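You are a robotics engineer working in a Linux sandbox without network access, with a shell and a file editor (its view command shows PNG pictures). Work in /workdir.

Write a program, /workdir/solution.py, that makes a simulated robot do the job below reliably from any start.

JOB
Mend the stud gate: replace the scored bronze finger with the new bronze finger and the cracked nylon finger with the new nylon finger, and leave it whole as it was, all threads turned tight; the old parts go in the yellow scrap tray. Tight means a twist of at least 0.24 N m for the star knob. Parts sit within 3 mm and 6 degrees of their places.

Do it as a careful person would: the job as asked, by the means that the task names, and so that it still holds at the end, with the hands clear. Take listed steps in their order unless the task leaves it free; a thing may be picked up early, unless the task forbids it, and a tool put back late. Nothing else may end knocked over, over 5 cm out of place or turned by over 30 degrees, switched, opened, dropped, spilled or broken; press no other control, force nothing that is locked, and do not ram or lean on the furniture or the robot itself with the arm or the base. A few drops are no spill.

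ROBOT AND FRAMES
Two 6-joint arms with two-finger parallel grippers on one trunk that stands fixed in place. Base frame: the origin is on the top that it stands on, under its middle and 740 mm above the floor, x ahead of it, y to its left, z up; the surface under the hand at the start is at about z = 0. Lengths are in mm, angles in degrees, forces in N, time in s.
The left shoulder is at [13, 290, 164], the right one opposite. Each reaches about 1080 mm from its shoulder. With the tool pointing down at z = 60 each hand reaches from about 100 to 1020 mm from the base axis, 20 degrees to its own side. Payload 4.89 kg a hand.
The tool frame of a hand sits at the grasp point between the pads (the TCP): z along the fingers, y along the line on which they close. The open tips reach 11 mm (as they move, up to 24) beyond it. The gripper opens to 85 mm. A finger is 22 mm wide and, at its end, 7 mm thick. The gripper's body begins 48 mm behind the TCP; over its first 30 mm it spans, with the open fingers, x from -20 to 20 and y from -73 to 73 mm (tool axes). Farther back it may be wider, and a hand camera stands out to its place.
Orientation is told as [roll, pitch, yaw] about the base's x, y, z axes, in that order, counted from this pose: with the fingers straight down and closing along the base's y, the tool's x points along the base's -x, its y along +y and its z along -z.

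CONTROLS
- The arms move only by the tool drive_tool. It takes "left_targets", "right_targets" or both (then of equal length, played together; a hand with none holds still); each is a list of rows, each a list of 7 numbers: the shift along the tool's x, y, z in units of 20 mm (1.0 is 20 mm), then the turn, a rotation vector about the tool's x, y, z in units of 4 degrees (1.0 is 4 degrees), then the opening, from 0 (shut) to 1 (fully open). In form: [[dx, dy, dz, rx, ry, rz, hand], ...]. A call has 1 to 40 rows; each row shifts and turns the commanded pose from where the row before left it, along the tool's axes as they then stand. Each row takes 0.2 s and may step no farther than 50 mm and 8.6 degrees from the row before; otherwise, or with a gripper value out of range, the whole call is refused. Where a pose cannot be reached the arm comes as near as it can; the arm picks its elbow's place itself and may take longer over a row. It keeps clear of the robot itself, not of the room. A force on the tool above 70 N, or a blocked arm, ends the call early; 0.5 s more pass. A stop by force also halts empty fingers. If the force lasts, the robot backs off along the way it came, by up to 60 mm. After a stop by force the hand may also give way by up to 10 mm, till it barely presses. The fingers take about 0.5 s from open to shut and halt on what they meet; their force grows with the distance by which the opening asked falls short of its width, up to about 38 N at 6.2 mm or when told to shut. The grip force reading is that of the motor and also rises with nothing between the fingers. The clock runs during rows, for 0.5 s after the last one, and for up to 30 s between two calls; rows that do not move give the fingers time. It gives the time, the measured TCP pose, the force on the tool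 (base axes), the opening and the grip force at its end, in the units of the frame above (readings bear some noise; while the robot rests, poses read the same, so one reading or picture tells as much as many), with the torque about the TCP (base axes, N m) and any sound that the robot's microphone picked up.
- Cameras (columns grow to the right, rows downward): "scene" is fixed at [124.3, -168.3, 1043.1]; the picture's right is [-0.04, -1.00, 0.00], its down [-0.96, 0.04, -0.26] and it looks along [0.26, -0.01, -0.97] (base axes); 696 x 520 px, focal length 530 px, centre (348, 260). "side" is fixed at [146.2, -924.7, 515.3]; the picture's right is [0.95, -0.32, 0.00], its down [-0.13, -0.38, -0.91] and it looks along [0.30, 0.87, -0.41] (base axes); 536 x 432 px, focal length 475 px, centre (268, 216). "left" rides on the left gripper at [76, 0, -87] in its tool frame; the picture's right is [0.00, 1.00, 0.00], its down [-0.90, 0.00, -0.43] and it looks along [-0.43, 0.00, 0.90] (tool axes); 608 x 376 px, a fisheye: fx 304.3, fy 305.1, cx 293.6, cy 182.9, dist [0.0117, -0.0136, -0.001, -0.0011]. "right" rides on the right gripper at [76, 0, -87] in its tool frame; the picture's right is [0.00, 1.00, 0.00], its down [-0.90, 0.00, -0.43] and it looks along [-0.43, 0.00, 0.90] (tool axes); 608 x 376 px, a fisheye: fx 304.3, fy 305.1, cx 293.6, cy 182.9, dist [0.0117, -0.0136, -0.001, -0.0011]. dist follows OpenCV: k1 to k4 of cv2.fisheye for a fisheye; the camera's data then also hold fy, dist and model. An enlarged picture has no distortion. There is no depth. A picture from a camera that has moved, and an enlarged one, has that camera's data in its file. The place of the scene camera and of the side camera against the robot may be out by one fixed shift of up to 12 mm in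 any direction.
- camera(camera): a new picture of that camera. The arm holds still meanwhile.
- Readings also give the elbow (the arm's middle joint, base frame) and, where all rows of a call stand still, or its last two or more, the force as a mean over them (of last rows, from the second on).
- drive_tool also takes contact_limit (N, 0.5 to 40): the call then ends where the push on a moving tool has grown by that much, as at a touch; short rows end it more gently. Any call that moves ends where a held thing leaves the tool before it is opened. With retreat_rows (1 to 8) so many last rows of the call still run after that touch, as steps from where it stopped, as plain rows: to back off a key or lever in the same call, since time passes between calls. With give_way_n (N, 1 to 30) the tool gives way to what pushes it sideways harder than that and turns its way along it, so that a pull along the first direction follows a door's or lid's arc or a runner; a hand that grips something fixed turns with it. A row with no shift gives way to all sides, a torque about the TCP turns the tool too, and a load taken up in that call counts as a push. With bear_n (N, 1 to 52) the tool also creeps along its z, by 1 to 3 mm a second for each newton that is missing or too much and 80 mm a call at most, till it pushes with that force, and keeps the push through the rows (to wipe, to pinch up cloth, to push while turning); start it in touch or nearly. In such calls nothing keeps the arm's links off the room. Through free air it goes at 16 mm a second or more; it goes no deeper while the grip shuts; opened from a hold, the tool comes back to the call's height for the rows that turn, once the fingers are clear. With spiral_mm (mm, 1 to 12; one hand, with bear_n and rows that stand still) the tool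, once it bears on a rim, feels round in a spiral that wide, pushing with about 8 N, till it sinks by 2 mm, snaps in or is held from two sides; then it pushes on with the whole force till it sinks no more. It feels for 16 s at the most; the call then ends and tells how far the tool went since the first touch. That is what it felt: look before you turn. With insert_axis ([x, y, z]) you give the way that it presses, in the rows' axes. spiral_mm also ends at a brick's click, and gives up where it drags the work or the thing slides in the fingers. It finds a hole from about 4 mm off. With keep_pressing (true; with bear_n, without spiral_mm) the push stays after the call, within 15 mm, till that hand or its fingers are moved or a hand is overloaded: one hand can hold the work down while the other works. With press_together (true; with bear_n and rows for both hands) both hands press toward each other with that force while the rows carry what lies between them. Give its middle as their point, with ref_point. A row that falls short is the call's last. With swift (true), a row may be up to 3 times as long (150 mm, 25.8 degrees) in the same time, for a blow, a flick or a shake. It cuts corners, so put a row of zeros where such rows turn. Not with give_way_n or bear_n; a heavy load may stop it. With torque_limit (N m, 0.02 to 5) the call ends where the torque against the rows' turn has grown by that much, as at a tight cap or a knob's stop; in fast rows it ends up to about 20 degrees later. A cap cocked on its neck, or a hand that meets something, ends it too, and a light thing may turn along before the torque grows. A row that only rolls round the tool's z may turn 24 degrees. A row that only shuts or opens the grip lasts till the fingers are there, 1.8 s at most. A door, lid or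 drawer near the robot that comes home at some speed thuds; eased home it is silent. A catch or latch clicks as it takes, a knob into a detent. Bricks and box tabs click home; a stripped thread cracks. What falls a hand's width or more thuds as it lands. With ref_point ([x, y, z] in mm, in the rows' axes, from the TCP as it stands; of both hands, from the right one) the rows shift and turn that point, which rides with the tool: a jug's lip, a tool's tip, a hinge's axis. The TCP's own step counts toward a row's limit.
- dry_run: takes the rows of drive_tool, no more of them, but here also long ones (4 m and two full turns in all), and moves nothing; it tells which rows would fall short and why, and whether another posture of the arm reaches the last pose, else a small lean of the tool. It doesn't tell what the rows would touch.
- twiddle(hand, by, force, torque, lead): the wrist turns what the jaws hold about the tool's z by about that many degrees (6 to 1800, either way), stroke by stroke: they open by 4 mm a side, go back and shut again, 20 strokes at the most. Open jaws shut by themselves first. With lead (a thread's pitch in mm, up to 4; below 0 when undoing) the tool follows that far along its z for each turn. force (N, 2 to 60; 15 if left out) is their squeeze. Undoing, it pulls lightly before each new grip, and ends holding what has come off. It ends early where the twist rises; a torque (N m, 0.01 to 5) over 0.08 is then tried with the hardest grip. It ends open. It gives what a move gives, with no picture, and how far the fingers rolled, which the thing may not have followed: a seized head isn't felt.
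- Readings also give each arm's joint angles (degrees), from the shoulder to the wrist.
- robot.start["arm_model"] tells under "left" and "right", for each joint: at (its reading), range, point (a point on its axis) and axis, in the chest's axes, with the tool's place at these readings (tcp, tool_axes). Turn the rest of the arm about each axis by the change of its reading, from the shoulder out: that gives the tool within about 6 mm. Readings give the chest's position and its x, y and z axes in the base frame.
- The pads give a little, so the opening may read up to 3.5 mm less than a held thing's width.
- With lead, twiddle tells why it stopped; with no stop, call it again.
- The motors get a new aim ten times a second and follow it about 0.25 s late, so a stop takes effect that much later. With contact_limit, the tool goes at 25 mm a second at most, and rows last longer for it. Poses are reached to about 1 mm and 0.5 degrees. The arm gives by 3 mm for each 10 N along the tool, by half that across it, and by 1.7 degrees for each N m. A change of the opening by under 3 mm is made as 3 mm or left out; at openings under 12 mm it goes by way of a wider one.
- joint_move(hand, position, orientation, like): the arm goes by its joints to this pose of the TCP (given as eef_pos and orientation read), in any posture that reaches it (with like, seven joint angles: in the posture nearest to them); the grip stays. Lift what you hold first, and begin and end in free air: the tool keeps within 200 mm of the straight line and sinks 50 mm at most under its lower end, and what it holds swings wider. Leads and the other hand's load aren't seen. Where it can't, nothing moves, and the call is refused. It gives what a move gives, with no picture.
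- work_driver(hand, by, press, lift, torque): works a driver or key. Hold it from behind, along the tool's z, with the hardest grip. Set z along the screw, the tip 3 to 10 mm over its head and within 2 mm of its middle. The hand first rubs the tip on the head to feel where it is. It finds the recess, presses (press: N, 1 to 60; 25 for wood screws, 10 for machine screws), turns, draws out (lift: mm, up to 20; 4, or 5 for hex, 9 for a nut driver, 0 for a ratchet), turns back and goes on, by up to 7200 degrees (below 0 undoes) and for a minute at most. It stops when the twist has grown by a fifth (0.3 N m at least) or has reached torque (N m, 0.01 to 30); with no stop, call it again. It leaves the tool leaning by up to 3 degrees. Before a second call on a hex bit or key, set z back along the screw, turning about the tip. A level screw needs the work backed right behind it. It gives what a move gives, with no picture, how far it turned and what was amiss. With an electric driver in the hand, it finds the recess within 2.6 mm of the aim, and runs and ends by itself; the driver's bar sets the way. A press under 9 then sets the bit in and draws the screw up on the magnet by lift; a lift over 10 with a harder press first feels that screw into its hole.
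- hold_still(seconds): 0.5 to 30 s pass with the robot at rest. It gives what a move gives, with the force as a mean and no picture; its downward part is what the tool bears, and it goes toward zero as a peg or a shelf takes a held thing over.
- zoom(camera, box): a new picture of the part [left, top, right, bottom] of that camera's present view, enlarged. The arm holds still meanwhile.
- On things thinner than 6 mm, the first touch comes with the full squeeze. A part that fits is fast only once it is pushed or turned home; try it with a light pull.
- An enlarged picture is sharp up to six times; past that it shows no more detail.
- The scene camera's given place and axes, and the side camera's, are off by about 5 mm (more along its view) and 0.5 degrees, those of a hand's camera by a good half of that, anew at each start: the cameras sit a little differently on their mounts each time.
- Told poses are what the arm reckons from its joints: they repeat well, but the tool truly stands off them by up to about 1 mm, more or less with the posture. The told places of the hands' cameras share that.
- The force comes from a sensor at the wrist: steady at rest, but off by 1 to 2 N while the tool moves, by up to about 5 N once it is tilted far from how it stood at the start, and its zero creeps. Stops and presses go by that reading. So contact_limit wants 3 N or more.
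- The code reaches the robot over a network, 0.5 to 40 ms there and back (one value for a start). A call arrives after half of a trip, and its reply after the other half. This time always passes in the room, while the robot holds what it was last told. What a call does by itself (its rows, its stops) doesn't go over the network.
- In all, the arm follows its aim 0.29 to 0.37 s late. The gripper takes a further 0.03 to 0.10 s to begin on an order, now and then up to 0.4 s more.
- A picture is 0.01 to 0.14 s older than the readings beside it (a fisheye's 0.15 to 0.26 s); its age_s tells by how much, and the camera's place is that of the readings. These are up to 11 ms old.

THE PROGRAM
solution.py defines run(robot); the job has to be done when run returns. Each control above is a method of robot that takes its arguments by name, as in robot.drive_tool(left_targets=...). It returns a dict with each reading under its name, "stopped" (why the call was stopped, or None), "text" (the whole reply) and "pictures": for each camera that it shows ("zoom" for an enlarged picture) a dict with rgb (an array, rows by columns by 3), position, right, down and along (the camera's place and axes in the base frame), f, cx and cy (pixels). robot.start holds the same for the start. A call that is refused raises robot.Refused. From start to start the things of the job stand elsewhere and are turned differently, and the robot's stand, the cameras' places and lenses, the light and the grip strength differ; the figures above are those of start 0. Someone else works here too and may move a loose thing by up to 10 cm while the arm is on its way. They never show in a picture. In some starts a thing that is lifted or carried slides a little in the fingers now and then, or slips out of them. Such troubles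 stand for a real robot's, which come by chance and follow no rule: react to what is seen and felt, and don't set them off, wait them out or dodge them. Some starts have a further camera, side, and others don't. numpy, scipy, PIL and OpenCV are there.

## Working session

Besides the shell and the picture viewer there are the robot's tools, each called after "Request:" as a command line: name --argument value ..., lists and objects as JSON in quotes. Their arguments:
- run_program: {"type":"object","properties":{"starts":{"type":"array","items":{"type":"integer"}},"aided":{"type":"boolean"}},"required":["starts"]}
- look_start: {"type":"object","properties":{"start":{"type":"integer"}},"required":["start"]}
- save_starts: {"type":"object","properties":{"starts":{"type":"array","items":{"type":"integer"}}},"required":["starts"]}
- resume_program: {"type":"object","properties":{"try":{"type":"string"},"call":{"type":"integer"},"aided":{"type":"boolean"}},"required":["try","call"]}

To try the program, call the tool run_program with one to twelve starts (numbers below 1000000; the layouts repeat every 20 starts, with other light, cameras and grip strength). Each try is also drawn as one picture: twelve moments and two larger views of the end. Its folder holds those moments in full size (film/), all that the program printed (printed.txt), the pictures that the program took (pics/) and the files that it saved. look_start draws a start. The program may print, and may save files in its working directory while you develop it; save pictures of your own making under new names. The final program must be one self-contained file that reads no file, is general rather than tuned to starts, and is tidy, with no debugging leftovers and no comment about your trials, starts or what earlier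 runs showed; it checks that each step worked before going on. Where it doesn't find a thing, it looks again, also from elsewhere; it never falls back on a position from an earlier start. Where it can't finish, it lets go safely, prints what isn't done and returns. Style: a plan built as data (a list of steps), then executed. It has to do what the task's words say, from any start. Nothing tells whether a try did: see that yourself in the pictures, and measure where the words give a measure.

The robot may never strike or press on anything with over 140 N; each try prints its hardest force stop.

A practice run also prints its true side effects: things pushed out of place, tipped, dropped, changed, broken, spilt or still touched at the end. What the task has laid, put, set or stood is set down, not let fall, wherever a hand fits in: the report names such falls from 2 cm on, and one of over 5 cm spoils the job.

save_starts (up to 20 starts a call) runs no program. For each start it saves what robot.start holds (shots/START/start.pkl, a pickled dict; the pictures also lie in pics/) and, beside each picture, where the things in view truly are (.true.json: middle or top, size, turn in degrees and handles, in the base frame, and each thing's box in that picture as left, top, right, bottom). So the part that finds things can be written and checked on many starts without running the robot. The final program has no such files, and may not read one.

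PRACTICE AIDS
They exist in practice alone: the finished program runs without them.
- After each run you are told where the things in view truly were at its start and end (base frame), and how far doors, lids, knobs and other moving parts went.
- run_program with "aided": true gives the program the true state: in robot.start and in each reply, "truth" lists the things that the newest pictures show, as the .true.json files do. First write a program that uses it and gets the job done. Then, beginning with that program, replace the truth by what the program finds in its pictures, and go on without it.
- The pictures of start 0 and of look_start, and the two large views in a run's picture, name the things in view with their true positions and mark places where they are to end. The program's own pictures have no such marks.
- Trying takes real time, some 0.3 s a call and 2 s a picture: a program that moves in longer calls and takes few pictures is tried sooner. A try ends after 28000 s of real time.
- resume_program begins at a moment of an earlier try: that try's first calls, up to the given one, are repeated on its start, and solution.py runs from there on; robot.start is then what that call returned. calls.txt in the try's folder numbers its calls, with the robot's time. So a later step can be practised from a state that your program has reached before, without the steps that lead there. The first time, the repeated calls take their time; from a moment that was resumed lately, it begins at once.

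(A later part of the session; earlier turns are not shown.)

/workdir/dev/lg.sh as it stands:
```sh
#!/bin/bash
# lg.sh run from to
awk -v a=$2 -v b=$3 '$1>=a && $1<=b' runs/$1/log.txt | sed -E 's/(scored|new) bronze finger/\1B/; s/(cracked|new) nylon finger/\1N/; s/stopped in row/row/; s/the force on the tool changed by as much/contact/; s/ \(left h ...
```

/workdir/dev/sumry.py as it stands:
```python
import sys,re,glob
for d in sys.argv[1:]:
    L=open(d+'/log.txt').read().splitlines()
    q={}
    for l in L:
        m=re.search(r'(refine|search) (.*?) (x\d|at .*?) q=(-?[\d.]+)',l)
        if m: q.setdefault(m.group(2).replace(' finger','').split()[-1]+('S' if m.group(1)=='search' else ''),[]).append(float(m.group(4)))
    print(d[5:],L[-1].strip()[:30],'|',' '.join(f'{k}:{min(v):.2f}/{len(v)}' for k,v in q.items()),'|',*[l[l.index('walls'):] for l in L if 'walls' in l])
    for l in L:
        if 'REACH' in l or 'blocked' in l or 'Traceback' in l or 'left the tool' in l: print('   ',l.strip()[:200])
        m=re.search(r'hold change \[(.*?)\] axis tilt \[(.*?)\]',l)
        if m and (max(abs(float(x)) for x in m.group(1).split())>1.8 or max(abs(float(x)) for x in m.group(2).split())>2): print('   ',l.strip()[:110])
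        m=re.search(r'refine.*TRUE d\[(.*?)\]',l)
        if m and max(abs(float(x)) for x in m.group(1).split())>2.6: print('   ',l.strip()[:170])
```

Request:
run_program --starts '[40,41,42,43,44,45,46,47,48,58]' --aided true

```text
start 40: the program ran to its end; ended at 735 s after 224 calls; force stops 0; side effects: none; picture: runs/028_start40/film.png
truly, at the start (base frame, mm): new bronze finger middle [286.0, 42.0, 10.0], turned -103.0 degrees; new nylon finger middle [421.0, 129.0, 10.0], turned 147.0 degrees; gate cover middle [330.0, -80.0, 48.0], turned -90.0 degrees; star knob middle [330.0, -80.0, 72.0], turned -90.0 degrees; scored bronze finger middle [321.0, -54.0, 40.0], turned -90.0 degrees; cracked nylon finger middle [321.0, -106.0, 40.0], turned -90.0 degrees; gate scrap top [345.0, -285.0, 4.0], turned -90.0 degrees; stud gate leaflet middle [639.0, -188.0, 133.0], turned -82.0 degrees; tape measure middle [469.0, 343.0, 33.0], turned -85.0 degrees; yellow scrap tray middle [345.0, -285.0, 15.0], turned -90.0 degrees; orange valve middle [385.0, -485.0, 24.0], turned -89.0 degrees; red valve middle [385.0, -543.0, 24.0], turned -87.0 degrees; white valve middle [263.0, -485.0, 24.0], turned -95.0 degrees
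truly, at the end (base frame, mm): new bronze finger middle [320.0, -54.0, 40.0], turned -90.0 degrees; new nylon finger middle [321.0, -106.0, 40.0], turned -90.0 degrees; gate cover middle [330.0, -80.0, 48.0], turned -90.0 degrees; star knob middle [330.0, -80.0, 72.0], turned -100.0 degrees; scored bronze finger middle [345.0, -254.0, 14.0], turned -90.0 degrees; cracked nylon finger middle [345.0, -315.0, 14.0], turned -90.0 degrees; gate scrap top [345.0, -285.0, 4.0], turned -90.0 degrees; tape measure middle [469.0, 343.0, 33.0], turned -85.0 degrees

start 41: the program ran to its end; ended at 760 s after 226 calls; force stops 0; side effects: none; picture: runs/028_start41/film.png
truly, at the start (base frame, mm): new bronze finger middle [281.0, 23.0, 10.0], turned 177.0 degrees; new nylon finger middle [229.0, -86.0, 10.0], turned 96.0 degrees; gate cover middle [330.0, -180.0, 48.0], turned -90.0 degrees; star knob middle [330.0, -180.0, 72.0], turned -90.0 degrees; scored bronze finger middle [321.0, -154.0, 40.0], turned -90.0 degrees; cracked nylon finger middle [321.0, -206.0, 40.0], turned -90.0 degrees; gate scrap top [345.0, -385.0, 4.0], turned -90.0 degrees; orange valve middle [385.0, -585.0, 24.0], turned -89.0 degrees; red valve middle [385.0, -643.0, 24.0], turned -87.0 degrees; stud gate leaflet middle [588.0, -296.0, 133.0], turned -82.0 degrees; yellow scrap tray middle [345.0, -385.0, 15.0], turned -90.0 degrees; yellow valve middle [385.0, -701.0, 24.0], turned -85.0 degrees; white valve middle [263.0, -585.0, 24.0], turned -95.0 degrees; green valve middle [263.0, -643.0, 24.0], turned -93.0 degrees; blue valve middle [263.0, -701.0, 24.0], turned -91.0 degrees; torch middle [130.0, 83.0, 22.0], turned -100.0 degrees
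truly, at the end (base frame, mm): new bronze finger middle [320.0, -154.0, 40.0], turned -90.0 degrees; new nylon finger middle [321.0, -206.0, 40.0], turned -90.0 degrees; gate cover middle [330.0, -180.0, 48.0], turned -90.0 degrees; star knob middle [330.0, -180.0, 72.0], turned -101.0 degrees; scored bronze finger middle [345.0, -355.0, 14.0], turned -90.0 degrees; cracked nylon finger middle [346.0, -415.0, 14.0], turned -90.0 degrees; gate scrap top [345.0, -385.0, 4.0], turned -90.0 degrees; tape measure middle [470.0, 243.0, 33.0], turned -85.0 degrees

start 42: the program ran to its end; ended at 758 s after 224 calls; force stops 0; side effects: none; picture: runs/028_start42/film.png
truly, at the start (base frame, mm): new bronze finger middle [340.0, 182.0, 10.0], turned 126.0 degrees; new nylon finger middle [333.0, 44.0, 10.0], turned 81.0 degrees; gate cover middle [280.0, -130.0, 48.0], turned -90.0 degrees; star knob middle [280.0, -130.0, 72.0], turned -90.0 degrees; scored bronze finger middle [271.0, -104.0, 40.0], turned -90.0 degrees; cracked nylon finger middle [271.0, -156.0, 40.0], turned -90.0 degrees; gate scrap top [295.0, -335.0, 4.0], turned -90.0 degrees; stud gate leaflet middle [584.0, -64.0, 133.0], turned -86.0 degrees; orange valve middle [335.0, -535.0, 24.0], turned -89.0 degrees; red valve middle [335.0, -593.0, 24.0], turned -87.0 degrees; tape measure middle [420.0, 293.0, 33.0], turned -85.0 degrees; yellow valve middle [335.0, -651.0, 24.0], turned -85.0 degrees; yellow scrap tray middle [295.0, -335.0, 15.0], turned -90.0 degrees; white valve middle [213.0, -535.0, 24.0], turned -95.0 degrees; green valve middle [213.0, -593.0, 24.0], turned -93.0 degrees; valve island leaflet middle [534.0, -880.0, 133.0], turned -90.0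 degrees
truly, at the end (base frame, mm): new bronze finger middle [270.0, -104.0, 40.0], turned -90.0 degrees; new nylon finger middle [270.0, -156.0, 40.0], turned -90.0 degrees; gate cover middle [280.0, -130.0, 48.0], turned -90.0 degrees; star knob middle [280.0, -130.0, 72.0], turned -101.0 degrees; scored bronze finger middle [295.0, -305.0, 14.0], turned -90.0 degrees; cracked nylon finger middle [295.0, -365.0, 14.0], turned -90.0 degrees; gate scrap top [295.0, -335.0, 4.0], turned -90.0 degrees; tape measure middle [420.0, 293.0, 33.0], turned -85.0 degrees

start 43: the program ran to its end; ended at 894 s after 293 calls; force stops 0; side effects: none; picture: runs/028_start43/film.png
truly, at the start (base frame, mm): new bronze finger middle [400.0, 55.0, 10.0], turned 57.0 degrees; new nylon finger middle [238.0, 96.0, 10.0], turned -44.0 degrees; gate cover middle [330.0, -80.0, 48.0], turned -90.0 degrees; star knob middle [330.0, -80.0, 72.0], turned -90.0 degrees; scored bronze finger middle [320.0, -54.0, 40.0], turned -90.0 degrees; cracked nylon finger middle [320.0, -106.0, 40.0], turned -90.0 degrees; gate scrap top [345.0, -285.0, 4.0], turned -90.0 degrees; stud gate leaflet middle [628.0, -13.0, 133.0], turned -87.0 degrees; orange valve middle [385.0, -485.0, 24.0], turned -89.0 degrees; red valve middle [385.0, -543.0, 24.0], turned -87.0 degrees; yellow scrap tray middle [345.0, -285.0, 15.0], turned -90.0 degrees; yellow valve middle [385.0, -601.0, 24.0], turned -85.0 degrees; tape measure middle [470.0, 343.0, 33.0], turned -85.0 degrees; white valve middle [263.0, -485.0, 24.0], turned -95.0 degrees; green valve middle [263.0, -543.0, 24.0], turned -93.0 degrees
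truly, at the end (base frame, mm): new bronze finger middle [320.0, -54.0, 40.0], turned -90.0 degrees; new nylon finger middle [238.0, 96.0, 10.0], turned -44.0 degrees; gate cover middle [380.0, 220.0, 10.0], turned -90.0 degrees; star knob middle [454.0, 116.0, 13.0], turned 1.0 degrees; scored bronze finger middle [347.0, -308.0, 12.0], turned -177.0 degrees; cracked nylon finger middle [320.0, -106.0, 40.0], turned -90.0 degrees; gate scrap top [347.0, -308.0, 4.0], turned -85.0 degrees; tape measure middle [470.0, 343.0, 33.0], turned -85.0 degrees
388 Trying again: the scored bronze finger slipped out of the hand.
492 Trying again: there is no way to turn the cracked nylon finger.
526 Trying again: there is no way to turn the cracked nylon finger.
562 Trying again: there is no way to turn the cracked nylon finger.
597 Trying again: there is no way to turn the cracked nylon finger.
632 Trying again: there is no way to turn the cracked nylon finger.
668 Trying again: there is no way to turn the cracked nylon finger.
704 Trying again: there is no way to turn the cracked nylon finger.
740 Trying again: there is no way to turn the cracked nylon finger.
776 Trying again: there is no way to turn the cracked nylon finger.
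811 Trying again: there is no way to turn the cracked nylon finger.
846 Trying again: there is no way to turn the cracked nylon finger.
880 Trying again: there is no way to turn the cracked nylon finger.
880 Stopped: the cracked nylon finger could not be brought to its place. Not done: put the cracked nylon finger in the scrap tray; fit the new nylon finger; see that the new bronze finger is still in its slot; put the cover back; screw the star knob on tight; see that the tray is in its place; see that the scored bronze finger is still in the tray; see that the cracked nylon finger is still in the tray; take the hand clear

start 44: the program ran to its end; ended at 769 s after 225 calls; force stops 0; side effects: none; picture: runs/028_start44/film.png
truly, at the start (base frame, mm): new bronze finger middle [418.0, 157.0, 10.0], turned 81.0 degrees; new nylon finger middle [382.0, -11.0, 10.0], turned 110.0 degrees; gate cover middle [330.0, -130.0, 48.0], turned -90.0 degrees; star knob middle [330.0, -130.0, 72.0], turned -90.0 degrees; scored bronze finger middle [321.0, -104.0, 40.0], turned -90.0 degrees; cracked nylon finger middle [321.0, -156.0, 40.0], turned -90.0 degrees; gate scrap top [345.0, -335.0, 4.0], turned -90.0 degrees; orange valve middle [385.0, -535.0, 24.0], turned -89.0 degrees; red valve middle [385.0, -593.0, 24.0], turned -87.0 degrees; yellow valve middle [385.0, -651.0, 24.0], turned -85.0 degrees; stud gate leaflet middle [646.0, -220.0, 133.0], turned -97.0 degrees; yellow scrap tray middle [345.0, -335.0, 15.0], turned -90.0 degrees; tape measure middle [470.0, 293.0, 33.0], turned -85.0 degrees; white valve middle [263.0, -535.0, 24.0], turned -95.0 degrees; green valve middle [263.0, -593.0, 24.0], turned -93.0 degrees;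 blue valve middle [263.0, -651.0, 24.0], turned -91.0 degrees
truly, at the end (base frame, mm): new bronze finger middle [320.0, -104.0, 40.0], turned -90.0 degrees; new nylon finger middle [320.0, -156.0, 40.0], turned -90.0 degrees; gate cover middle [330.0, -130.0, 48.0], turned -90.0 degrees; star knob middle [330.0, -130.0, 72.0], turned -102.0 degrees; scored bronze finger middle [345.0, -305.0, 14.0], turned -90.0 degrees; cracked nylon finger middle [345.0, -365.0, 14.0], turned -90.0 degrees; gate scrap top [345.0, -335.0, 4.0], turned -90.0 degrees; tape measure middle [470.0, 293.0, 33.0], turned -85.0 degrees

start 45: the program ran to its end; ended at 1175 s after 371 calls; force stops 0; side effects: none; picture: runs/028_start45/film.png
truly, at the start (base frame, mm): new bronze finger middle [351.0, 26.0, 10.0], turned 90.0 degrees; new nylon finger middle [400.0, 177.0, 10.0], turned 123.0 degrees; gate cover middle [330.0, -80.0, 48.0], turned -90.0 degrees; star knob middle [330.0, -80.0, 72.0], turned -90.0 degrees; scored bronze finger middle [320.0, -54.0, 40.0], turned -90.0 degrees; cracked nylon finger middle [320.0, -106.0, 40.0], turned -90.0 degrees; gate scrap top [345.0, -285.0, 4.0], turned -90.0 degrees; stud gate leaflet middle [580.0, 31.0, 133.0], turned -87.0 degrees; tape measure middle [470.0, 343.0, 33.0], turned -85.0 degrees; yellow scrap tray middle [345.0, -285.0, 15.0], turned -90.0 degrees; orange valve middle [385.0, -485.0, 24.0], turned -89.0 degrees; red valve middle [385.0, -543.0, 24.0], turned -87.0 degrees; white valve middle [263.0, -485.0, 24.0], turned -95.0 degrees; yellow valve middle [385.0, -601.0, 24.0], turned -85.0 degrees; green valve middle [263.0, -543.0, 24.0], turned -93.0 degrees
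truly, at the end (base frame, mm): new bronze finger middle [320.0, -54.0, 40.0], turned -90.0 degrees; new nylon finger middle [320.0, -106.0, 40.0], turned -90.0 degrees; gate cover middle [330.0, -80.0, 48.0], turned -90.0 degrees; star knob middle [330.0, -80.0, 72.0], turned -175.0 degrees; scored bronze finger middle [345.0, -255.0, 14.0], turned -90.0 degrees; cracked nylon finger middle [346.0, -315.0, 14.0], turned -90.0 degrees; gate scrap top [345.0, -285.0, 4.0], turned -90.0 degrees; tape measure middle [470.0, 343.0, 33.0], turned -85.0 degrees; stud gate leaflet middle [580.0, 31.0, 133.0], turned -87.0 degrees
546 Trying again: the star knob is not where the hand went for it.
676 Trying again: the jaws did not close on the star knob.
730 Trying again: the jaws did not close on the star knob.
771 Trying again: the star knob is hard to get at.
825 Trying again: the star knob is not where the hand went for it.

start 46: the program ran to its end; ended at 728 s after 223 calls; force stops 0; side effects: none; picture: runs/028_start46/film.png
truly, at the start (base frame, mm): new bronze finger middle [202.0, -20.0, 10.0], turned -129.0 degrees; new nylon finger middle [395.0, 43.0, 10.0], turned -144.0 degrees; gate cover middle [330.0, -80.0, 48.0], turned -90.0 degrees; star knob middle [330.0, -80.0, 72.0], turned -90.0 degrees; scored bronze finger middle [320.0, -54.0, 40.0], turned -90.0 degrees; cracked nylon finger middle [320.0, -106.0, 40.0], turned -90.0 degrees; gate scrap top [345.0, -285.0, 4.0], turned -90.0 degrees; stud gate leaflet middle [621.0, -65.0, 133.0], turned -86.0 degrees; yellow scrap tray middle [345.0, -285.0, 15.0], turned -90.0 degrees; orange valve middle [385.0, -485.0, 24.0], turned -89.0 degrees; red valve middle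 [385.0, -543.0, 24.0], turned -87.0 degrees; white valve middle [263.0, -485.0, 24.0], turned -95.0 degrees; tape measure middle [470.0, 343.0, 33.0], turned -85.0 degrees; yellow valve middle [385.0, -601.0, 24.0], turned -85.0 degrees; green valve middle [263.0, -543.0, 24.0], turned -93.0 degrees
truly, at the end (base frame, mm): new bronze finger middle [320.0, -54.0, 40.0], turned -90.0 degrees; new nylon finger middle [320.0, -106.0, 40.0], turned -90.0 degrees; gate cover middle [330.0, -80.0, 48.0], turned -90.0 degrees; star knob middle [330.0, -80.0, 72.0], turned -101.0 degrees; scored bronze finger middle [345.0, -255.0, 14.0], turned -90.0 degrees; cracked nylon finger middle [345.0, -315.0, 14.0], turned -90.0 degrees; gate scrap top [345.0, -285.0, 4.0], turned -90.0 degrees; tape measure middle [470.0, 343.0, 33.0], turned -85.0 degrees

start 47: the program ran to its end; ended at 768 s after 224 calls; force stops 0; side effects: none; picture: runs/028_start47/film.png
truly, at the start (base frame, mm): new bronze finger middle [218.0, 61.0, 10.0], turned 98.0 degrees; new nylon finger middle [388.0, 58.0, 10.0], turned 105.0 degrees; gate cover middle [330.0, -80.0, 48.0], turned -90.0 degrees; star knob middle [330.0, -80.0, 72.0], turned -90.0 degrees; scored bronze finger middle [321.0, -54.0, 40.0], turned -90.0 degrees; cracked nylon finger middle [321.0, -106.0, 40.0], turned -90.0 degrees; gate scrap top [345.0, -285.0, 4.0], turned -90.0 degrees; stud gate leaflet middle [616.0, -22.0, 133.0], turned -98.0 degrees; orange valve middle [385.0, -485.0, 24.0], turned -89.0 degrees; yellow scrap tray middle [345.0, -285.0, 15.0], turned -90.0 degrees; red valve middle [385.0, -543.0, 24.0], turned -87.0 degrees; yellow valve middle [385.0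, -601.0, 24.0], turned -85.0 degrees; white valve middle [263.0, -485.0, 24.0], turned -95.0 degrees; tape measure middle [469.0, 343.0, 33.0], turned -85.0 degrees; green valve middle [263.0, -543.0, 24.0], turned -93.0 degrees
truly, at the end (base frame, mm): new bronze finger middle [320.0, -54.0, 40.0], turned -90.0 degrees; new nylon finger middle [321.0, -106.0, 40.0], turned -90.0 degrees; gate cover middle [330.0, -80.0, 48.0], turned -90.0 degrees; star knob middle [330.0, -80.0, 72.0], turned -100.0 degrees; scored bronze finger middle [344.0, -256.0, 14.0], turned -90.0 degrees; cracked nylon finger middle [345.0, -315.0, 14.0], turned -90.0 degrees; gate scrap top [345.0, -285.0, 4.0], turned -90.0 degrees; tape measure middle [469.0, 343.0, 33.0], turned -85.0 degrees

start 48: the program ran to its end; ended at 765 s after 225 calls; force stops 0; side effects: none; picture: runs/028_start48/film.png
truly, at the start (base frame, mm): new bronze finger middle [423.0, 113.0, 10.0], turned 117.0 degrees; new nylon finger middle [291.0, 78.0, 10.0], turned 167.0 degrees; gate cover middle [330.0, -130.0, 48.0], turned -90.0 degrees; star knob middle [330.0, -130.0, 72.0], turned -90.0 degrees; scored bronze finger middle [320.0, -104.0, 40.0], turned -90.0 degrees; cracked nylon finger middle [320.0, -156.0, 40.0], turned -90.0 degrees; gate scrap top [345.0, -335.0, 4.0], turned -90.0 degrees; tape measure middle [470.0, 293.0, 33.0], turned -85.0 degrees; orange valve middle [385.0, -535.0, 24.0], turned -89.0 degrees; stud gate leaflet middle [631.0, -172.0, 133.0], turned -87.0 degrees; red valve middle [385.0, -593.0, 24.0], turned -87.0 degrees; yellow scrap tray middle [345.0, -335.0, 15.0], turned -90.0 degrees; yellow valve middle [385.0,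 -651.0, 24.0], turned -85.0 degrees
truly, at the end (base frame, mm): new bronze finger middle [321.0, -104.0, 40.0], turned -90.0 degrees; new nylon finger middle [321.0, -156.0, 40.0], turned -90.0 degrees; gate cover middle [330.0, -130.0, 48.0], turned -90.0 degrees; star knob middle [330.0, -130.0, 72.0], turned -160.0 degrees; scored bronze finger middle [345.0, -305.0, 14.0], turned -90.0 degrees; cracked nylon finger middle [346.0, -365.0, 14.0], turned -90.0 degrees; gate scrap top [345.0, -335.0, 4.0], turned -90.0 degrees; tape measure middle [470.0, 293.0, 33.0], turned -85.0 degrees

start 58: the program ran to its end; ended at 848 s after 275 calls; force stops 0; side effects: none; picture: runs/028_start58/film.png
truly, at the start (base frame, mm): new bronze finger middle [344.0, 113.0, 10.0], turned -57.0 degrees; new nylon finger middle [177.0, -4.0, 10.0], turned 22.0 degrees; gate cover middle [330.0, -80.0, 48.0], turned -90.0 degrees; star knob middle [330.0, -80.0, 72.0], turned -90.0 degrees; scored bronze finger middle [320.0, -54.0, 40.0], turned -90.0 degrees; cracked nylon finger middle [320.0, -106.0, 40.0], turned -90.0 degrees; gate scrap top [345.0, -285.0, 4.0], turned -90.0 degrees; stud gate leaflet middle [592.0, -126.0, 133.0], turned -104.0 degrees; orange valve middle [385.0, -485.0, 24.0], turned -89.0 degrees; red valve middle [385.0, -543.0, 24.0], turned -87.0 degrees; yellow valve middle [385.0, -601.0, 24.0], turned -85.0 degrees; valve island leaflet middle [584.0, -830.0, 133.0], turned -90.0 degrees; tape measure middle [470.0, 343.0, 33.0], turned -85.0 degrees
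truly, at the end (base frame, mm): new bronze finger middle [320.0, -54.0, 40.0], turned -90.0 degrees; new nylon finger middle [320.0, -106.0, 40.0], turned -90.0 degrees; gate cover middle [330.0, -80.0, 48.0], turned -90.0 degrees; star knob middle [330.0, -80.0, 72.0], turned -101.0 degrees; scored bronze finger middle [345.0, -256.0, 14.0], turned -90.0 degrees; cracked nylon finger middle [344.0, -315.0, 14.0], turned -90.0 degrees; gate scrap top [345.0, -285.0, 4.0], turned -90.0 degrees; tape measure middle [470.0, 343.0, 33.0], turned -85.0 degrees
390 Trying again: the scored bronze finger slipped out of the hand.
462 Trying again: the new bronze finger slipped out of the hand.
492 Trying again: the new bronze finger is not where the hand went for it.
```

```bash
cd /workdir; dev/lg.sh 028_start43 375 530; echo -----; dev/lg.sh 028_start45 520 900
```

```text
 377.6 #97 refine scoredB x1 q=0.97 col=0.94 [321.4 -54.7 40] yaw 0 up [0 0 57.3] TRUE d[1.4 -0.7 0] yaw 0 tilt 0
 379.1 #98 route grip [-9.9 0 24.9] way [0 0 -1] w16 lean 0/0 -> [345.2 -255.8 14] yaw 0 up [0 0 1]
 379.1 #98 put scoredB scrap tray
 383.7 #100 {} -> row 5: the held thing left the tool; the comman [321, -139.6, 102.5] op 0 F [0.3, 0, 0.4] T [-0.01, 0.06, 0]
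 387.8 #102 >>> the scoredB slipped out of the hand.
 390.2 #104 refine scrap tray x1 q=0.52 col=0.80 [345.5 -287 0] yaw 4.6 up [0 0 57.3]
 400.9 #110 search scrap tray at [345.3 -285.8 0] q=0.94 [347.6 -307.9 0] yaw 4.6 up [0 0 57.3]
 408 #114 refine scrap tray x2 q=0.99 col=0.96 [347.3 -308.1 0] yaw 4.6 up [0 0 57.3]
 418.8 #120 search scoredB at [330.9 -139.5 0] q=0.94 [324.8 -213.9 8] yaw 28.5 up [0 57.3 0] TRUE d[0.8 -0.9 0] yaw -62 tilt 90
 430.9 #124 refine scoredB x2 q=0.93 col=0.90 [324.8 -214 8] yaw 28.5 up [0 57.3 0] TRUE d[0.8 -1 0] yaw -62 tilt 90
 430.9 #124 route grip [20 23.8 0] way [0 -1 0] w20 lean 0/0 -> [344.9 -278.2 12] yaw 5 up [0 1 0]
 439.1 #127 refine scoredB x1 q=0.99 col=0.95 [324.9 -214.1 8] yaw 28.5 up [0 57.3 0] TRUE d[0.9 -1.1 0] yaw -62 tilt 90
 440.6 #128 route grip [19.8 24.4 0] way [0 -1 0] w20 lean 0/0 -> [347.3 -308.1 12] yaw 5 up [0 1 0]
 440.6 #128 put scoredB scrap tray
 445.7 #131 hold [347.7 -308.8 46.4] yaw 4.5 up [-0.1 57.3 0.1] TRUE d[0.7 -0.8 -0.6] yaw 60 tilt 90
 445.7 #131 refine scrap tray x1 q=0.73 col=0.94 [347.3 -308.5 0] yaw 4.7 up [0 0 57.3]
 449.2 #133 let go at [366.8 -306.6 36.1] F [0.6 0.1 0.6] op 20.1
 456.5 #139 refine scoredB x2 q=0.94 col=0.86 [347.5 -309 12.5] yaw 4.6 up [0.3 57.3 -1.2] TRUE d[0.5 -1 0.5] yaw -87 tilt 90
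 456.5 #139 >>> Done: put the scoredB in the scrap tray
 461.2 #141 refine newB x1 q=0.99 col=0.93 [400.7 54.8 10] yaw 147.2 up [0 0 57.3] TRUE d[0.7 -0.2 0] yaw 147 tilt 0
 461.2 #141 route grip [-10 0 23.9] way [0 0 -1] w16 lean 0/0 -> [320.8 -54.6 40] yaw 0 up [0 0 1]
 467.9 #144 refine newB x1 q=0.97 col=0.90 [400.9 54.9 10] yaw 147 up [0 0 57.3] TRUE d[0.9 -0.1 0] yaw 147 tilt 0
 469.4 #145 route grip [-9.4 0 24.1] way [0 0 -1] w16 lean 0/0 -> [320.8 -54.6 40] yaw 0 up [0 0 1]
 469.4 #145 put newB stud gate
 476.3 #148 hold [320.6 -55.3 74.9] yaw -0.4 up [0.1 -0.3 57.3] TRUE d[0.6 -1.3 -0.1] yaw 0 tilt 0
 479.9 #150 {'contact_limit': 7} -> row 2: contact [311.5, -54, 64] op 15.8 F [0.4, -0.4, -1.6] T [0.03, 0.02, -0.01]
 479.9 #150 let go at [311.5 -54 64] F [0.4 -0.4 -1.6] op 15.8
 487 #156 refine newB x2 q=0.85 col=0.91 [320.8 -54.3 39.2] yaw 0.2 up [-0.4 1.6 57.3] TRUE d[0.8 -0.3 -0.8] yaw 0 tilt 0
 487 #156 >>> Done: fit the newB
 492 #160 refine crackedN x2 q=0.88 col=0.95 [321 -106.8 39.7] yaw -0.4 up [-0.2 -1.5 57.3] TRUE d[1 -0.8 -0.3] yaw 0 tilt 0
 492 #160 drag_free crackedN
 492 #160 >>> there is no way to turn the crackedN.
 503.6 #162 refine scrap tray x1 q=1.00 col=0.91 [348 -308.3 0] yaw 4.8 up [0 0 57.3]
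 513.5 #168 search crackedN at [320.9 -107 0] q=0.87 [320.9 -106.6 39.4] yaw -0.3 up [-0.1 -0.4 57.3] TRUE d[0.9 -0.6 -0.6] yaw 0 tilt 0
 526.2 #172 refine crackedN x2 q=0.85 col=0.94 [320.9 -106.5 39.7] yaw -0.3 up [0 0.6 57.3] TRUE d[0.9 -0.5 -0.3] yaw 0 tilt 0
 526.2 #172 drag_free crackedN
 526.2 #172 >>> there is no way to turn the crackedN.
-----
 524 #176 hold [328.4 -79.8 88.4] yaw -0.1 up [-0.2 0.3 57.3] TRUE d[-0.6 0.2 0.4] yaw 0 tilt 0
 528 #178 {'contact_limit': 7} -> row 2: contact [330, -80.4, 62.9] op 51.6 F [0.2, 0.1, -1.3] T [-0.01, -0.01, 0.04]
 528 #178 let go at [330 -80.4 62.9] F [0.2 0.1 -1.3] op 51.6
 536 #184 refine gate cover x2 q=0.77 col=0.96 [329.1 -80 48] yaw -0.1 up [-0.4 0.2 57.3] TRUE d[-0.9 0 0] yaw 0 tilt 0
 536 #184 >>> Done: put the cover back
 539.4 #186 refine star knob x1 q=0.72 col=0.95 [289.6 115.1 13] yaw 90.4 up [0 0 57.3] TRUE d[-0.4 0.1 0] yaw 91 tilt 0
 539.4 #186 route grip [0 0 13.9] way [0 0 -1] w36 lean 0/0 -> [329.4 -79.8 79] yaw -0 up [0 0 1]
 544.4 #189 refine star knob x1 q=0.00 col=0.02 [286.7 112.8 13] yaw 90.5 up [0 0 57.3] TRUE d[55.7 -61.2 0] yaw 92 tilt 0
 545.6 #190 >>> the star knob is not where the hand went for it.
 556.1 #196 search star knob at [289.6 115.1 0] q=0.83 [230.4 174.6 13] yaw -124.3 up [0 0 57.3] TRUE d[-0.6 0.6 0] yaw 92 tilt 0
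 569.4 #200 refine star knob x2 q=0.80 col=0.96 [230.4 174.3 13] yaw -125.3 up [0 0 57.3] TRUE d[-0.6 0.3 0] yaw 92 tilt 0
 569.4 #200 route grip [0 0 13.9] way [0 0 -1] w36 lean 0/0 -> [329.4 -79.8 79] yaw -0 up [0 0 1]
 577.8 #203 refine star knob x1 q=0.72 col=0.90 [230.1 174.4 13] yaw -124.7 up [0 0 57.3] TRUE d[-0.9 0.4 0] yaw 92 tilt 0
 579.4 #204 route grip [0 0 15.1] way [0 0 -1] w36 lean 0/0 -> [329.4 -79.8 79] yaw -0 up [0 0 1]
 579.4 #204 put star knob stud gate
 585.7 #207 hold [327.2 -78.6 97.1] yaw 0.6 up [-3 1.2 57.2] TRUE d[-0.8 0.4 1.1] yaw 217 tilt 0
 589.3 #209 {'contact_limit': 7} -> row 2: contact [330.6, -80.1, 94] op 35.7 F [0.9, 0.5, -3.9] T [-0.16, 0.17, 0]
 610.1 #210 twiddle {'hand': 'left', 'by': 360, 'force': 20, 'torque': 0.4, 'lead': 1.25} -> the grip shut on nothing [330.6, -79.1, 95.3] op 0 F [0.8, 1, 0] T [-0.13, 0.
 610.1 #210 let go at [330.6 -79.1 95.3] F [0.8 1 0] op 0
 618.2 #216 refine star knob x2 q=-0.14 col=0.11 [334.4 -78.1 87.4] yaw 17.3 up [-3.7 -3 57.1] TRUE d[-35.6 1.9 30.4] yaw -70 tilt 155
 621.6 #218 refine scrap tray x1 q=0.99 col=0.82 [344.6 -285.4 0] yaw 0 up [0 0 57.3]
 632 #224 search star knob at [329.4 -79.7 0] q=0.70 [366.1 -79.6 55.2] yaw -26.3 up [5.4 -5.1 -56.8] TRUE d[-3.9 0.4 -1.8] yaw -70 tilt 155
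 649.7 #228 refine star knob x2 q=0.74 col=0.86 [369.4 -79.7 57.6] yaw -37.4 up [17.8 -13 -52.9] TRUE d[-0.6 0.3 0.6] yaw -70 tilt 155
 649.7 #228 route grip [-9.8 7.1 -31] way [0.4 -0.3 0.9] w17.6 lean 53/62 -> [350 115 18.1] yaw 150 up [-1 0.3 0]
 671.9 #231 refine star knob x1 q=0.85 col=0.68 [368.2 -79.4 57.6] yaw -38 up [17.8 -13 -52.9] TRUE d[-1.8 0.6 0.6] yaw -70 tilt 155
 673.7 #232 {} -> row 3: the held thing left the tool; the comman [345.2, -79.4, 84] op 0 F [1.2, 1.6, 1.3] T [-0.14, 0.18, -0.2]
 673.7 #232 let go at [345.2 -79.4 84] F [1.2 1.6 1.3] op 0
 676.4 #234 >>> the jaws did not close on the star knob.
 679.7 #236 refine scrap tray x1 q=0.94 col=0.80 [344.8 -284.9 0] yaw -0.1 up [0 0 57.3]
 690.7 #242 search star knob at [368.2 -79.4 0] q=0.83 [369 -79.3 57] yaw -40.4 up [17.8 -14 -52.7] TRUE d[-1 -0.3 0] yaw -71 tilt 155
 707.8 #246 refine star knob x2 q=0.78 col=0.81 [369.3 -79.4 57.3] yaw -38.9 up [18.3 -13.8 -52.5] TRUE d[-0.7 -0.4 0.3] yaw -71 tilt 155
 707.8 #246 route grip [-9.8 7.1 -31] way [0.4 -0.3 0.9] w17.6 lean 54/62 -> [350 115 18.1] yaw 150 up [-1 0.3 0]
 725.9 #249 refine star knob x1 q=0.88 col=0.79 [368.2 -79 57.3] yaw -39 up [18.3 -13.8 -52.5] TRUE d[-1.8 0 0.3] yaw -71 tilt 155
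 727.2 #250 {} -> row 2: the held thing left the tool; the comman [345.9, -79.4, 80.5] op 0 F [2.1, 1.6, -0.6] T [-0.15, 0.11, -0.17]
 727.2 #250 let go at [345.9 -79.4 80.5] F [2.1 1.6 -0.6] op 0
 729.7 #252 >>> the jaws did not close on the star knob.
 733 #254 refine scrap tray x1 q=0.94 col=0.80 [344.7 -285.2 0] yaw -0.1 up [0 0 57.3]
 743.9 #260 search star knob at [368.2 -79 0] q=0.84 [379.2 -80.4 58.8] yaw 34.4 up [0.3 0 -57.3] TRUE d[-0.8 -0.4 -0.2] yaw -73 tilt 180
 760.9 #264 refine star knob x2 q=0.80 col=0.77 [379.1 -80.4 59.2] yaw 35.2 up [0.7 0.5 -57.3] TRUE d[-0.9 -0.4 0.2] yaw -73 tilt 180
 760.9 #264 drag_free star knob
 766.6 #266 {'contact_limit': 5} -> row 1: contact [379.8, -81.3, 96] op 0 F [0.6, 0.1, 0.9] T [-0.03, 0.08, 0.06]
 770.8 #269 >>> the star knob is hard to get at.
 773.9 #271 refine scrap tray x1 q=0.99 col=0.82 [344.5 -285.3 0] yaw -0.1 up [0 0 57.3]
 784.4 #277 search star knob at [379.1 -80.4 0] q=0.86 [406.2 -80.3 58.6] yaw 107.3 up [-0.1 1 -57.3] TRUE d[0.2 -0.3 -0.4] yaw -73 tilt 180
 802.8 #281 refine star knob x2 q=0.82 col=0.58 [405.9 -80.1 59] yaw 107.3 up [0.1 -0.6 -57.3] TRUE d[-0.1 -0.1 0] yaw -73 tilt 180
 802.8 #281 route grip [-12.9 4.2 -23.6] way [0.7 -0.2 0.7] w17.6 lean 45/45 -> [350 115 18.1] yaw -30 up [-1 0.3 0]
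 823.6 #284 refine star knob x1 q=0.41 col=0.29 [405.4 -80.2 59] yaw 107.3 up [0.1 -0.6 -57.3] TRUE d[-0.6 -0.2 0] yaw -73 tilt 179
 824.8 #285 >>> the star knob is not where the hand went for it.
 827.7 #287 refine scrap tray x1 q=0.94 col=0.80 [344.5 -284.9 0] yaw -0.1 up [0 0 57.3]
 838.6 #293 search star knob at [405.9 -80.1 0] q=0.90 [408.5 -77.9 59] yaw 31.7 up [0.6 -0.1 -57.3] TRUE d[-0.5 0.1 0] yaw -76 tilt 180
 855.6 #297 refine star knob x2 q=0.89 col=0.79 [408.5 -77.9 59.4] yaw 32 up [1.1 0 -57.3] TRUE d[-0.5 0.1 0.4] yaw -76 tilt 180
 855.6 #297 route grip [-12.9 4.2 -23.6] way [0.7 -0.2 0.7] w17.6 lean 46/45 -> [350 115 18.1] yaw -30 up [-1 0.3 0]
 875.1 #300 refine star knob x1 q=0.81 col=0.59 [408.4 -77.9 59.4] yaw 31.5 up [1.1 0 -57.3] TRUE d[-0.6 0.1 0.4] yaw -76 tilt 180
 876.9 #301 route grip [-12.8 4.2 -24.8] way [0.7 -0.2 0.7] w17.6 lean 46/45 -> [350 115 18.1] yaw -30 up [-1 0.3 0]
 876.9 #301 put star knob
 892.9 #304 hold [350.5 116 51.4] yaw -40.3 up [-54.5 17.3 3.3] TRUE d[0.5 1 0.4] yaw 238 tilt 89
 897 #306 {'contact_limit': 7} -> row 2: contact [361.5, 134.9, 34.6] op 17.1 F [-0.8, -1.1, 0.4] T [0.1, -0.14, 0.03]
 897 #306 let go at [361.5 134.9 34.6] F [-0.8 -1.1 0.4] op 17.1
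```

```bash
cd /workdir && dev/lg.sh 028_start58 380 520; python3 dev/sumry.py runs/028_* | cut -c1-200
```

```text
 381.6 #99 refine scoredB x1 q=0.97 col=0.94 [321.5 -53.5 40] yaw -0.1 up [0 0 57.3] TRUE d[1.5 0.5 0] yaw 0 tilt 0
 383.2 #100 route grip [-9.8 0 24.9] way [0 0 -1] w16 lean 0/0 -> [345.2 -254.6 14] yaw -0 up [0 0 1]
 383.2 #100 put scoredB scrap tray
 385.6 #101 {'contact_limit': 20} -> row 2: the held thing left the tool; the comman [311, -53.1, 108.9] op 0 F [-1.8, -0.4, -0.1] T [0.03, -0.24, 0]
 389.6 #103 >>> the scoredB slipped out of the hand.
 392.9 #105 refine scrap tray x1 q=0.99 col=0.97 [345.3 -284.3 0] yaw -0.1 up [0 0 57.3]
 403.7 #111 search scoredB at [320.8 -53.1 0] q=0.90 [321 -53.5 40] yaw -0.1 up [-0.3 0.8 57.3] TRUE d[1 0.5 0] yaw 0 tilt 0
 417.6 #115 refine scoredB x2 q=0.89 col=0.93 [321.1 -53.6 40.3] yaw -0.1 up [-0.4 0.4 57.3] TRUE d[1.1 0.4 0.3] yaw 0 tilt 0
 417.6 #115 route grip [-10 0 23.9] way [0 0 -1] w16 lean 0/0 -> [345.3 -254.3 14] yaw -0 up [0 0 1]
 423.6 #118 refine scoredB x1 q=0.95 col=0.94 [321.6 -53.3 40] yaw -0.1 up [0 0 57.3] TRUE d[1.6 0.7 0] yaw 0 tilt 0
 425.1 #119 route grip [-9.9 0 24.3] way [0 0 -1] w16 lean 0/0 -> [345.3 -254.3 14] yaw -0 up [0 0 1]
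 425.1 #119 put scoredB scrap tray
 431.4 #122 hold [346.3 -254 48] yaw -0.3 up [0.2 0 57.3] TRUE d[1.3 0 0] yaw 0 tilt 0
 431.4 #122 refine scrap tray x1 q=0.85 col=0.96 [345.4 -284.6 0] yaw -0.1 up [0 0 57.3]
 435 #124 {'contact_limit': 7} -> row 2: contact [335.6, -255.3, 37.9] op 15.9 F [-1.2, 0.2, -2.3] T [-0.04, -0.14, 0.03]
 435 #124 let go at [335.6 -255.3 37.9] F [-1.2 0.2 -2.3] op 15.9
 442.9 #130 refine scoredB x2 q=0.94 col=0.77 [345.5 -255 13.7] yaw -0.2 up [-0.4 0.2 57.3] TRUE d[0.5 1 -0.3] yaw 0 tilt 0
 442.9 #130 >>> Done: put the scoredB in the scrap tray
 447.6 #132 refine newB x1 q=0.98 col=0.91 [344.8 113.6 10] yaw 32.4 up [0 0 57.3] TRUE d[0.8 0.6 0] yaw 33 tilt 0
 447.6 #132 route grip [-10 0 23.9] way [0 0 -1] w16 lean 0/0 -> [321.1 -53.3 40] yaw -0 up [0 0 1]
 452.9 #135 refine newB x1 q=0.99 col=0.83 [345.2 113.7 10] yaw 32.5 up [0 0 57.3] TRUE d[1.2 0.7 0] yaw 33 tilt 0
 454.5 #136 route grip [-11.2 0 24.9] way [0 0 -1] w16 lean 0/0 -> [321.1 -53.3 40] yaw -0 up [0 0 1]
 454.5 #136 put newB stud gate
 458.3 #138 {} -> row 6: the held thing left the tool; the comman [317.9, -1.5, 84.2] op 0 F [-0.7, 0, 0.4] T [0, -0.08, 0.01]
 462.4 #140 >>> the newB slipped out of the hand.
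 474 #146 search newB at [328.9 0.5 0] q=0.95 [334.5 50.3 10] yaw 0 up [0 0 57.3] TRUE d[0.5 0.3 0] yaw 0 tilt 0
 485.4 #150 refine newB x2 q=0.97 col=0.94 [334.3 50.2 10] yaw -0.1 up [0 0 57.3] TRUE d[0.3 0.2 0] yaw 0 tilt 0
 485.4 #150 route grip [-10 0 23.9] way [0 0 -1] w16 lean 0/0 -> [321.1 -53.3 40] yaw -0 up [0 0 1]
 490.4 #152 {'contact_limit': 8} -> row 2: contact [324.3, 49.6, 43.2] op 30.5 F [-1.2, 0.5, 1.6] T [-0.12, -0.18, 0.03]
 491.5 #153 >>> the newB is not where the hand went for it.
 502.7 #159 search newB at [334.3 50.2 0] q=0.96 [275.6 25.3 10] yaw 4 up [0 0 57.3] TRUE d[0.6 0.3 0] yaw 4 tilt 0
 514.7 #163 refine newB x2 q=0.99 col=0.95 [276.1 25 10] yaw 4 up [0 0 57.3] TRUE d[1.1 0 0] yaw 4 tilt 0
 514.7 #163 route grip [-10 0 23.9] way [0 0 -1] w16 lean 0/0 -> [321.1 -53.3 40] yaw -0 up [0 0 1]
028_start40 734.8 #224  cpu 43.744217977 | gateS:0.89/1 gate:0.91/1 trayS:1.00/1 tray:0.83/4 bronzeS:0.91/1 bronze:0.86/9 nylonS:0.96/1 nylon:0.89/8 knob:0.76/8 cover:0.74/6 | walls [780. 630.]
    411.2 #119    hold change [-0.4 -0.7 2.3] axis tilt [0.5 1.6 -0.0] rot [0.5 1.6 -0.2]
028_start41 760.3 #226  cpu 45.42323723 | gateS:0.91/1 gate:0.91/1 trayS:0.93/1 tray:0.88/4 bronzeS:0.79/1 bronze:0.86/9 nylonS:0.86/1 nylon:0.83/8 knob:0.79/8 cover:0.67/6 | walls [780. 525.]
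028_start42 757.5 #224  cpu 41.646935521 | gateS:0.90/1 gate:0.89/1 trayS:1.00/1 tray:0.85/4 bronzeS:0.79/1 bronze:0.89/9 nylonS:0.84/1 nylon:0.91/8 knob:0.79/8 cover:0.65/6 | walls [740. 575.]
028_start43 894.2 #293  cpu 252.419649862 | gateS:0.90/1 gate:0.90/1 trayS:0.94/2 tray:0.52/15 bronzeS:0.94/2 bronze:0.85/9 nylonS:0.87/12 nylon:0.84/13 knob:0.77/3 cover:0.77/3 | walls [795. 635.]
    383.7 #100    drive_tool {} -> stopped in row 5 (left hand): the held thing left the tool; the comman [321.0, -139.6, 102.5] op 0.0 F [0.3, 0.0, 0.4] T [-0.01, 0.06, 0.0]
028_start44 768.9 #225  cpu 44.152662988 | gateS:0.93/1 gate:0.91/1 trayS:0.99/1 tray:0.85/4 bronzeS:0.97/1 bronze:0.90/9 nylonS:0.93/1 nylon:0.91/8 knob:0.73/8 cover:0.75/6 | walls [775. 575.]
    363.4 #86    hold change [0.3 0.7 4.8] axis tilt [-0.4 -0.2 0.0] rot [-0.4 -0.2 0.1]
028_start45 1174.7 #371  cpu 209.338599697 | gateS:0.87/1 gate:0.87/1 trayS:1.00/1 tray:0.80/9 bronzeS:0.90/1 bronze:0.86/9 nylonS:0.71/1 nylon:0.85/8 knob:-0.14/25 cover:0.73/6 knobS:0.70/7 | walls [
    544.4 #189    refine star knob x1 q=0.00 col=0.02 [286.7 112.8 13.0] yaw 90.5 up [0.0 0.0 57.3] TRUE d[55.7 -61.2 -0.0] yaw 92 tilt 0 0.1s
    585.7 #207    hold change [2.3 -0.5 -1.1] axis tilt [0.5 3.2 -0.0] rot [0.5 3.2 -0.9]
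    618.2 #216    refine star knob x2 q=-0.14 col=0.11 [334.4 -78.1 87.4] yaw 17.3 up [-3.7 -3.0 57.1] TRUE d[-35.6 1.9 30.4] yaw -70 tilt 155 0.1s
    673.7 #232    drive_tool {} -> stopped in row 3 (left hand): the held thing left the tool; the comman [345.2, -79.4, 84.0] op 0.0 F [1.2, 1.6, 1.3] T [-0.14, 0.18, -0.2]
    727.2 #250    drive_tool {} -> stopped in row 2 (left hand): the held thing left the tool; the comman [345.9, -79.4, 80.5] op 0.0 F [2.1, 1.6, -0.6] T [-0.15, 0.11, -0.17]
    892.9 #304    hold change [1.2 -0.3 -0.1] axis tilt [0.2 -3.3 0.2] rot [0.4 -3.3 -0.1]
    933.2 #317    hold change [-1.2 -0.4 2.4] axis tilt [0.1 2.1 -0.3] rot [0.3 2.1 -0.3]
028_start46 728.2 #223  cpu 46.826900177 | gateS:0.91/1 gate:0.90/1 trayS:1.00/1 tray:0.77/4 bronzeS:0.95/1 bronze:0.88/9 nylonS:0.95/1 nylon:0.88/8 knob:0.77/8 cover:0.71/6 | walls [800. 630.]
028_start47 768.5 #224  cpu 42.850213464 | gateS:0.88/1 gate:0.91/1 trayS:0.98/1 tray:0.77/4 bronzeS:0.90/1 bronze:0.90/9 nylonS:0.80/1 nylon:0.90/8 knob:0.77/8 cover:0.63/6 | walls [775. 640.]
028_start48 765.1 #225  cpu 44.15752216 | gateS:0.87/1 gate:0.89/1 trayS:0.99/1 tray:0.86/4 bronzeS:0.78/1 bronze:0.88/9 nylonS:0.84/1 nylon:0.88/8 knob:0.75/8 cover:0.71/6 | walls [780. 575.]
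    325.6 #69    hold change [-0.2 -0.5 2.3] axis tilt [0.3 0.9 -0.0] rot [0.3 0.9 0.1]
    390.5 #103    hold change [0.1 0.7 2.7] axis tilt [-0.4 2.4 0.0] rot [-0.4 2.4 -0.2]
    426.0 #120    hold change [-2.0 0.0 -0.3] axis tilt [-0.0 -0.3 0.0] rot [-0.0 -0.3 -0.0]
    455.1 #139    hold change [-0.3 0.4 1.6] axis tilt [-0.3 2.2 0.0] rot [-0.3 2.2 -0.2]
028_start58 848.4 #275  cpu 69.67967621 | gateS:0.90/1 gate:0.92/1 trayS:1.00/1 tray:0.85/5 bronzeS:0.80/4 bronze:0.89/14 nylonS:0.99/1 nylon:0.91/8 knob:0.73/8 cover:0.66/6 | walls [785. 630.]
    385.6 #101    drive_tool {'contact_limit': 20} -> stopped in row 2 (left hand): the held thing left the tool; the comman [311.0, -53.1, 108.9] op 0.0 F [-1.8, -0.4, -0.1] T [0.03, -0.24, 0.0]
    458.3 #138    drive_tool {} -> stopped in row 6 (left hand): the held thing left the tool; the comman [317.9, -1.5, 84.2] op 0.0 F [-0.7, 0.0, 0.4] T [0.0, -0.08, 0.01]
```

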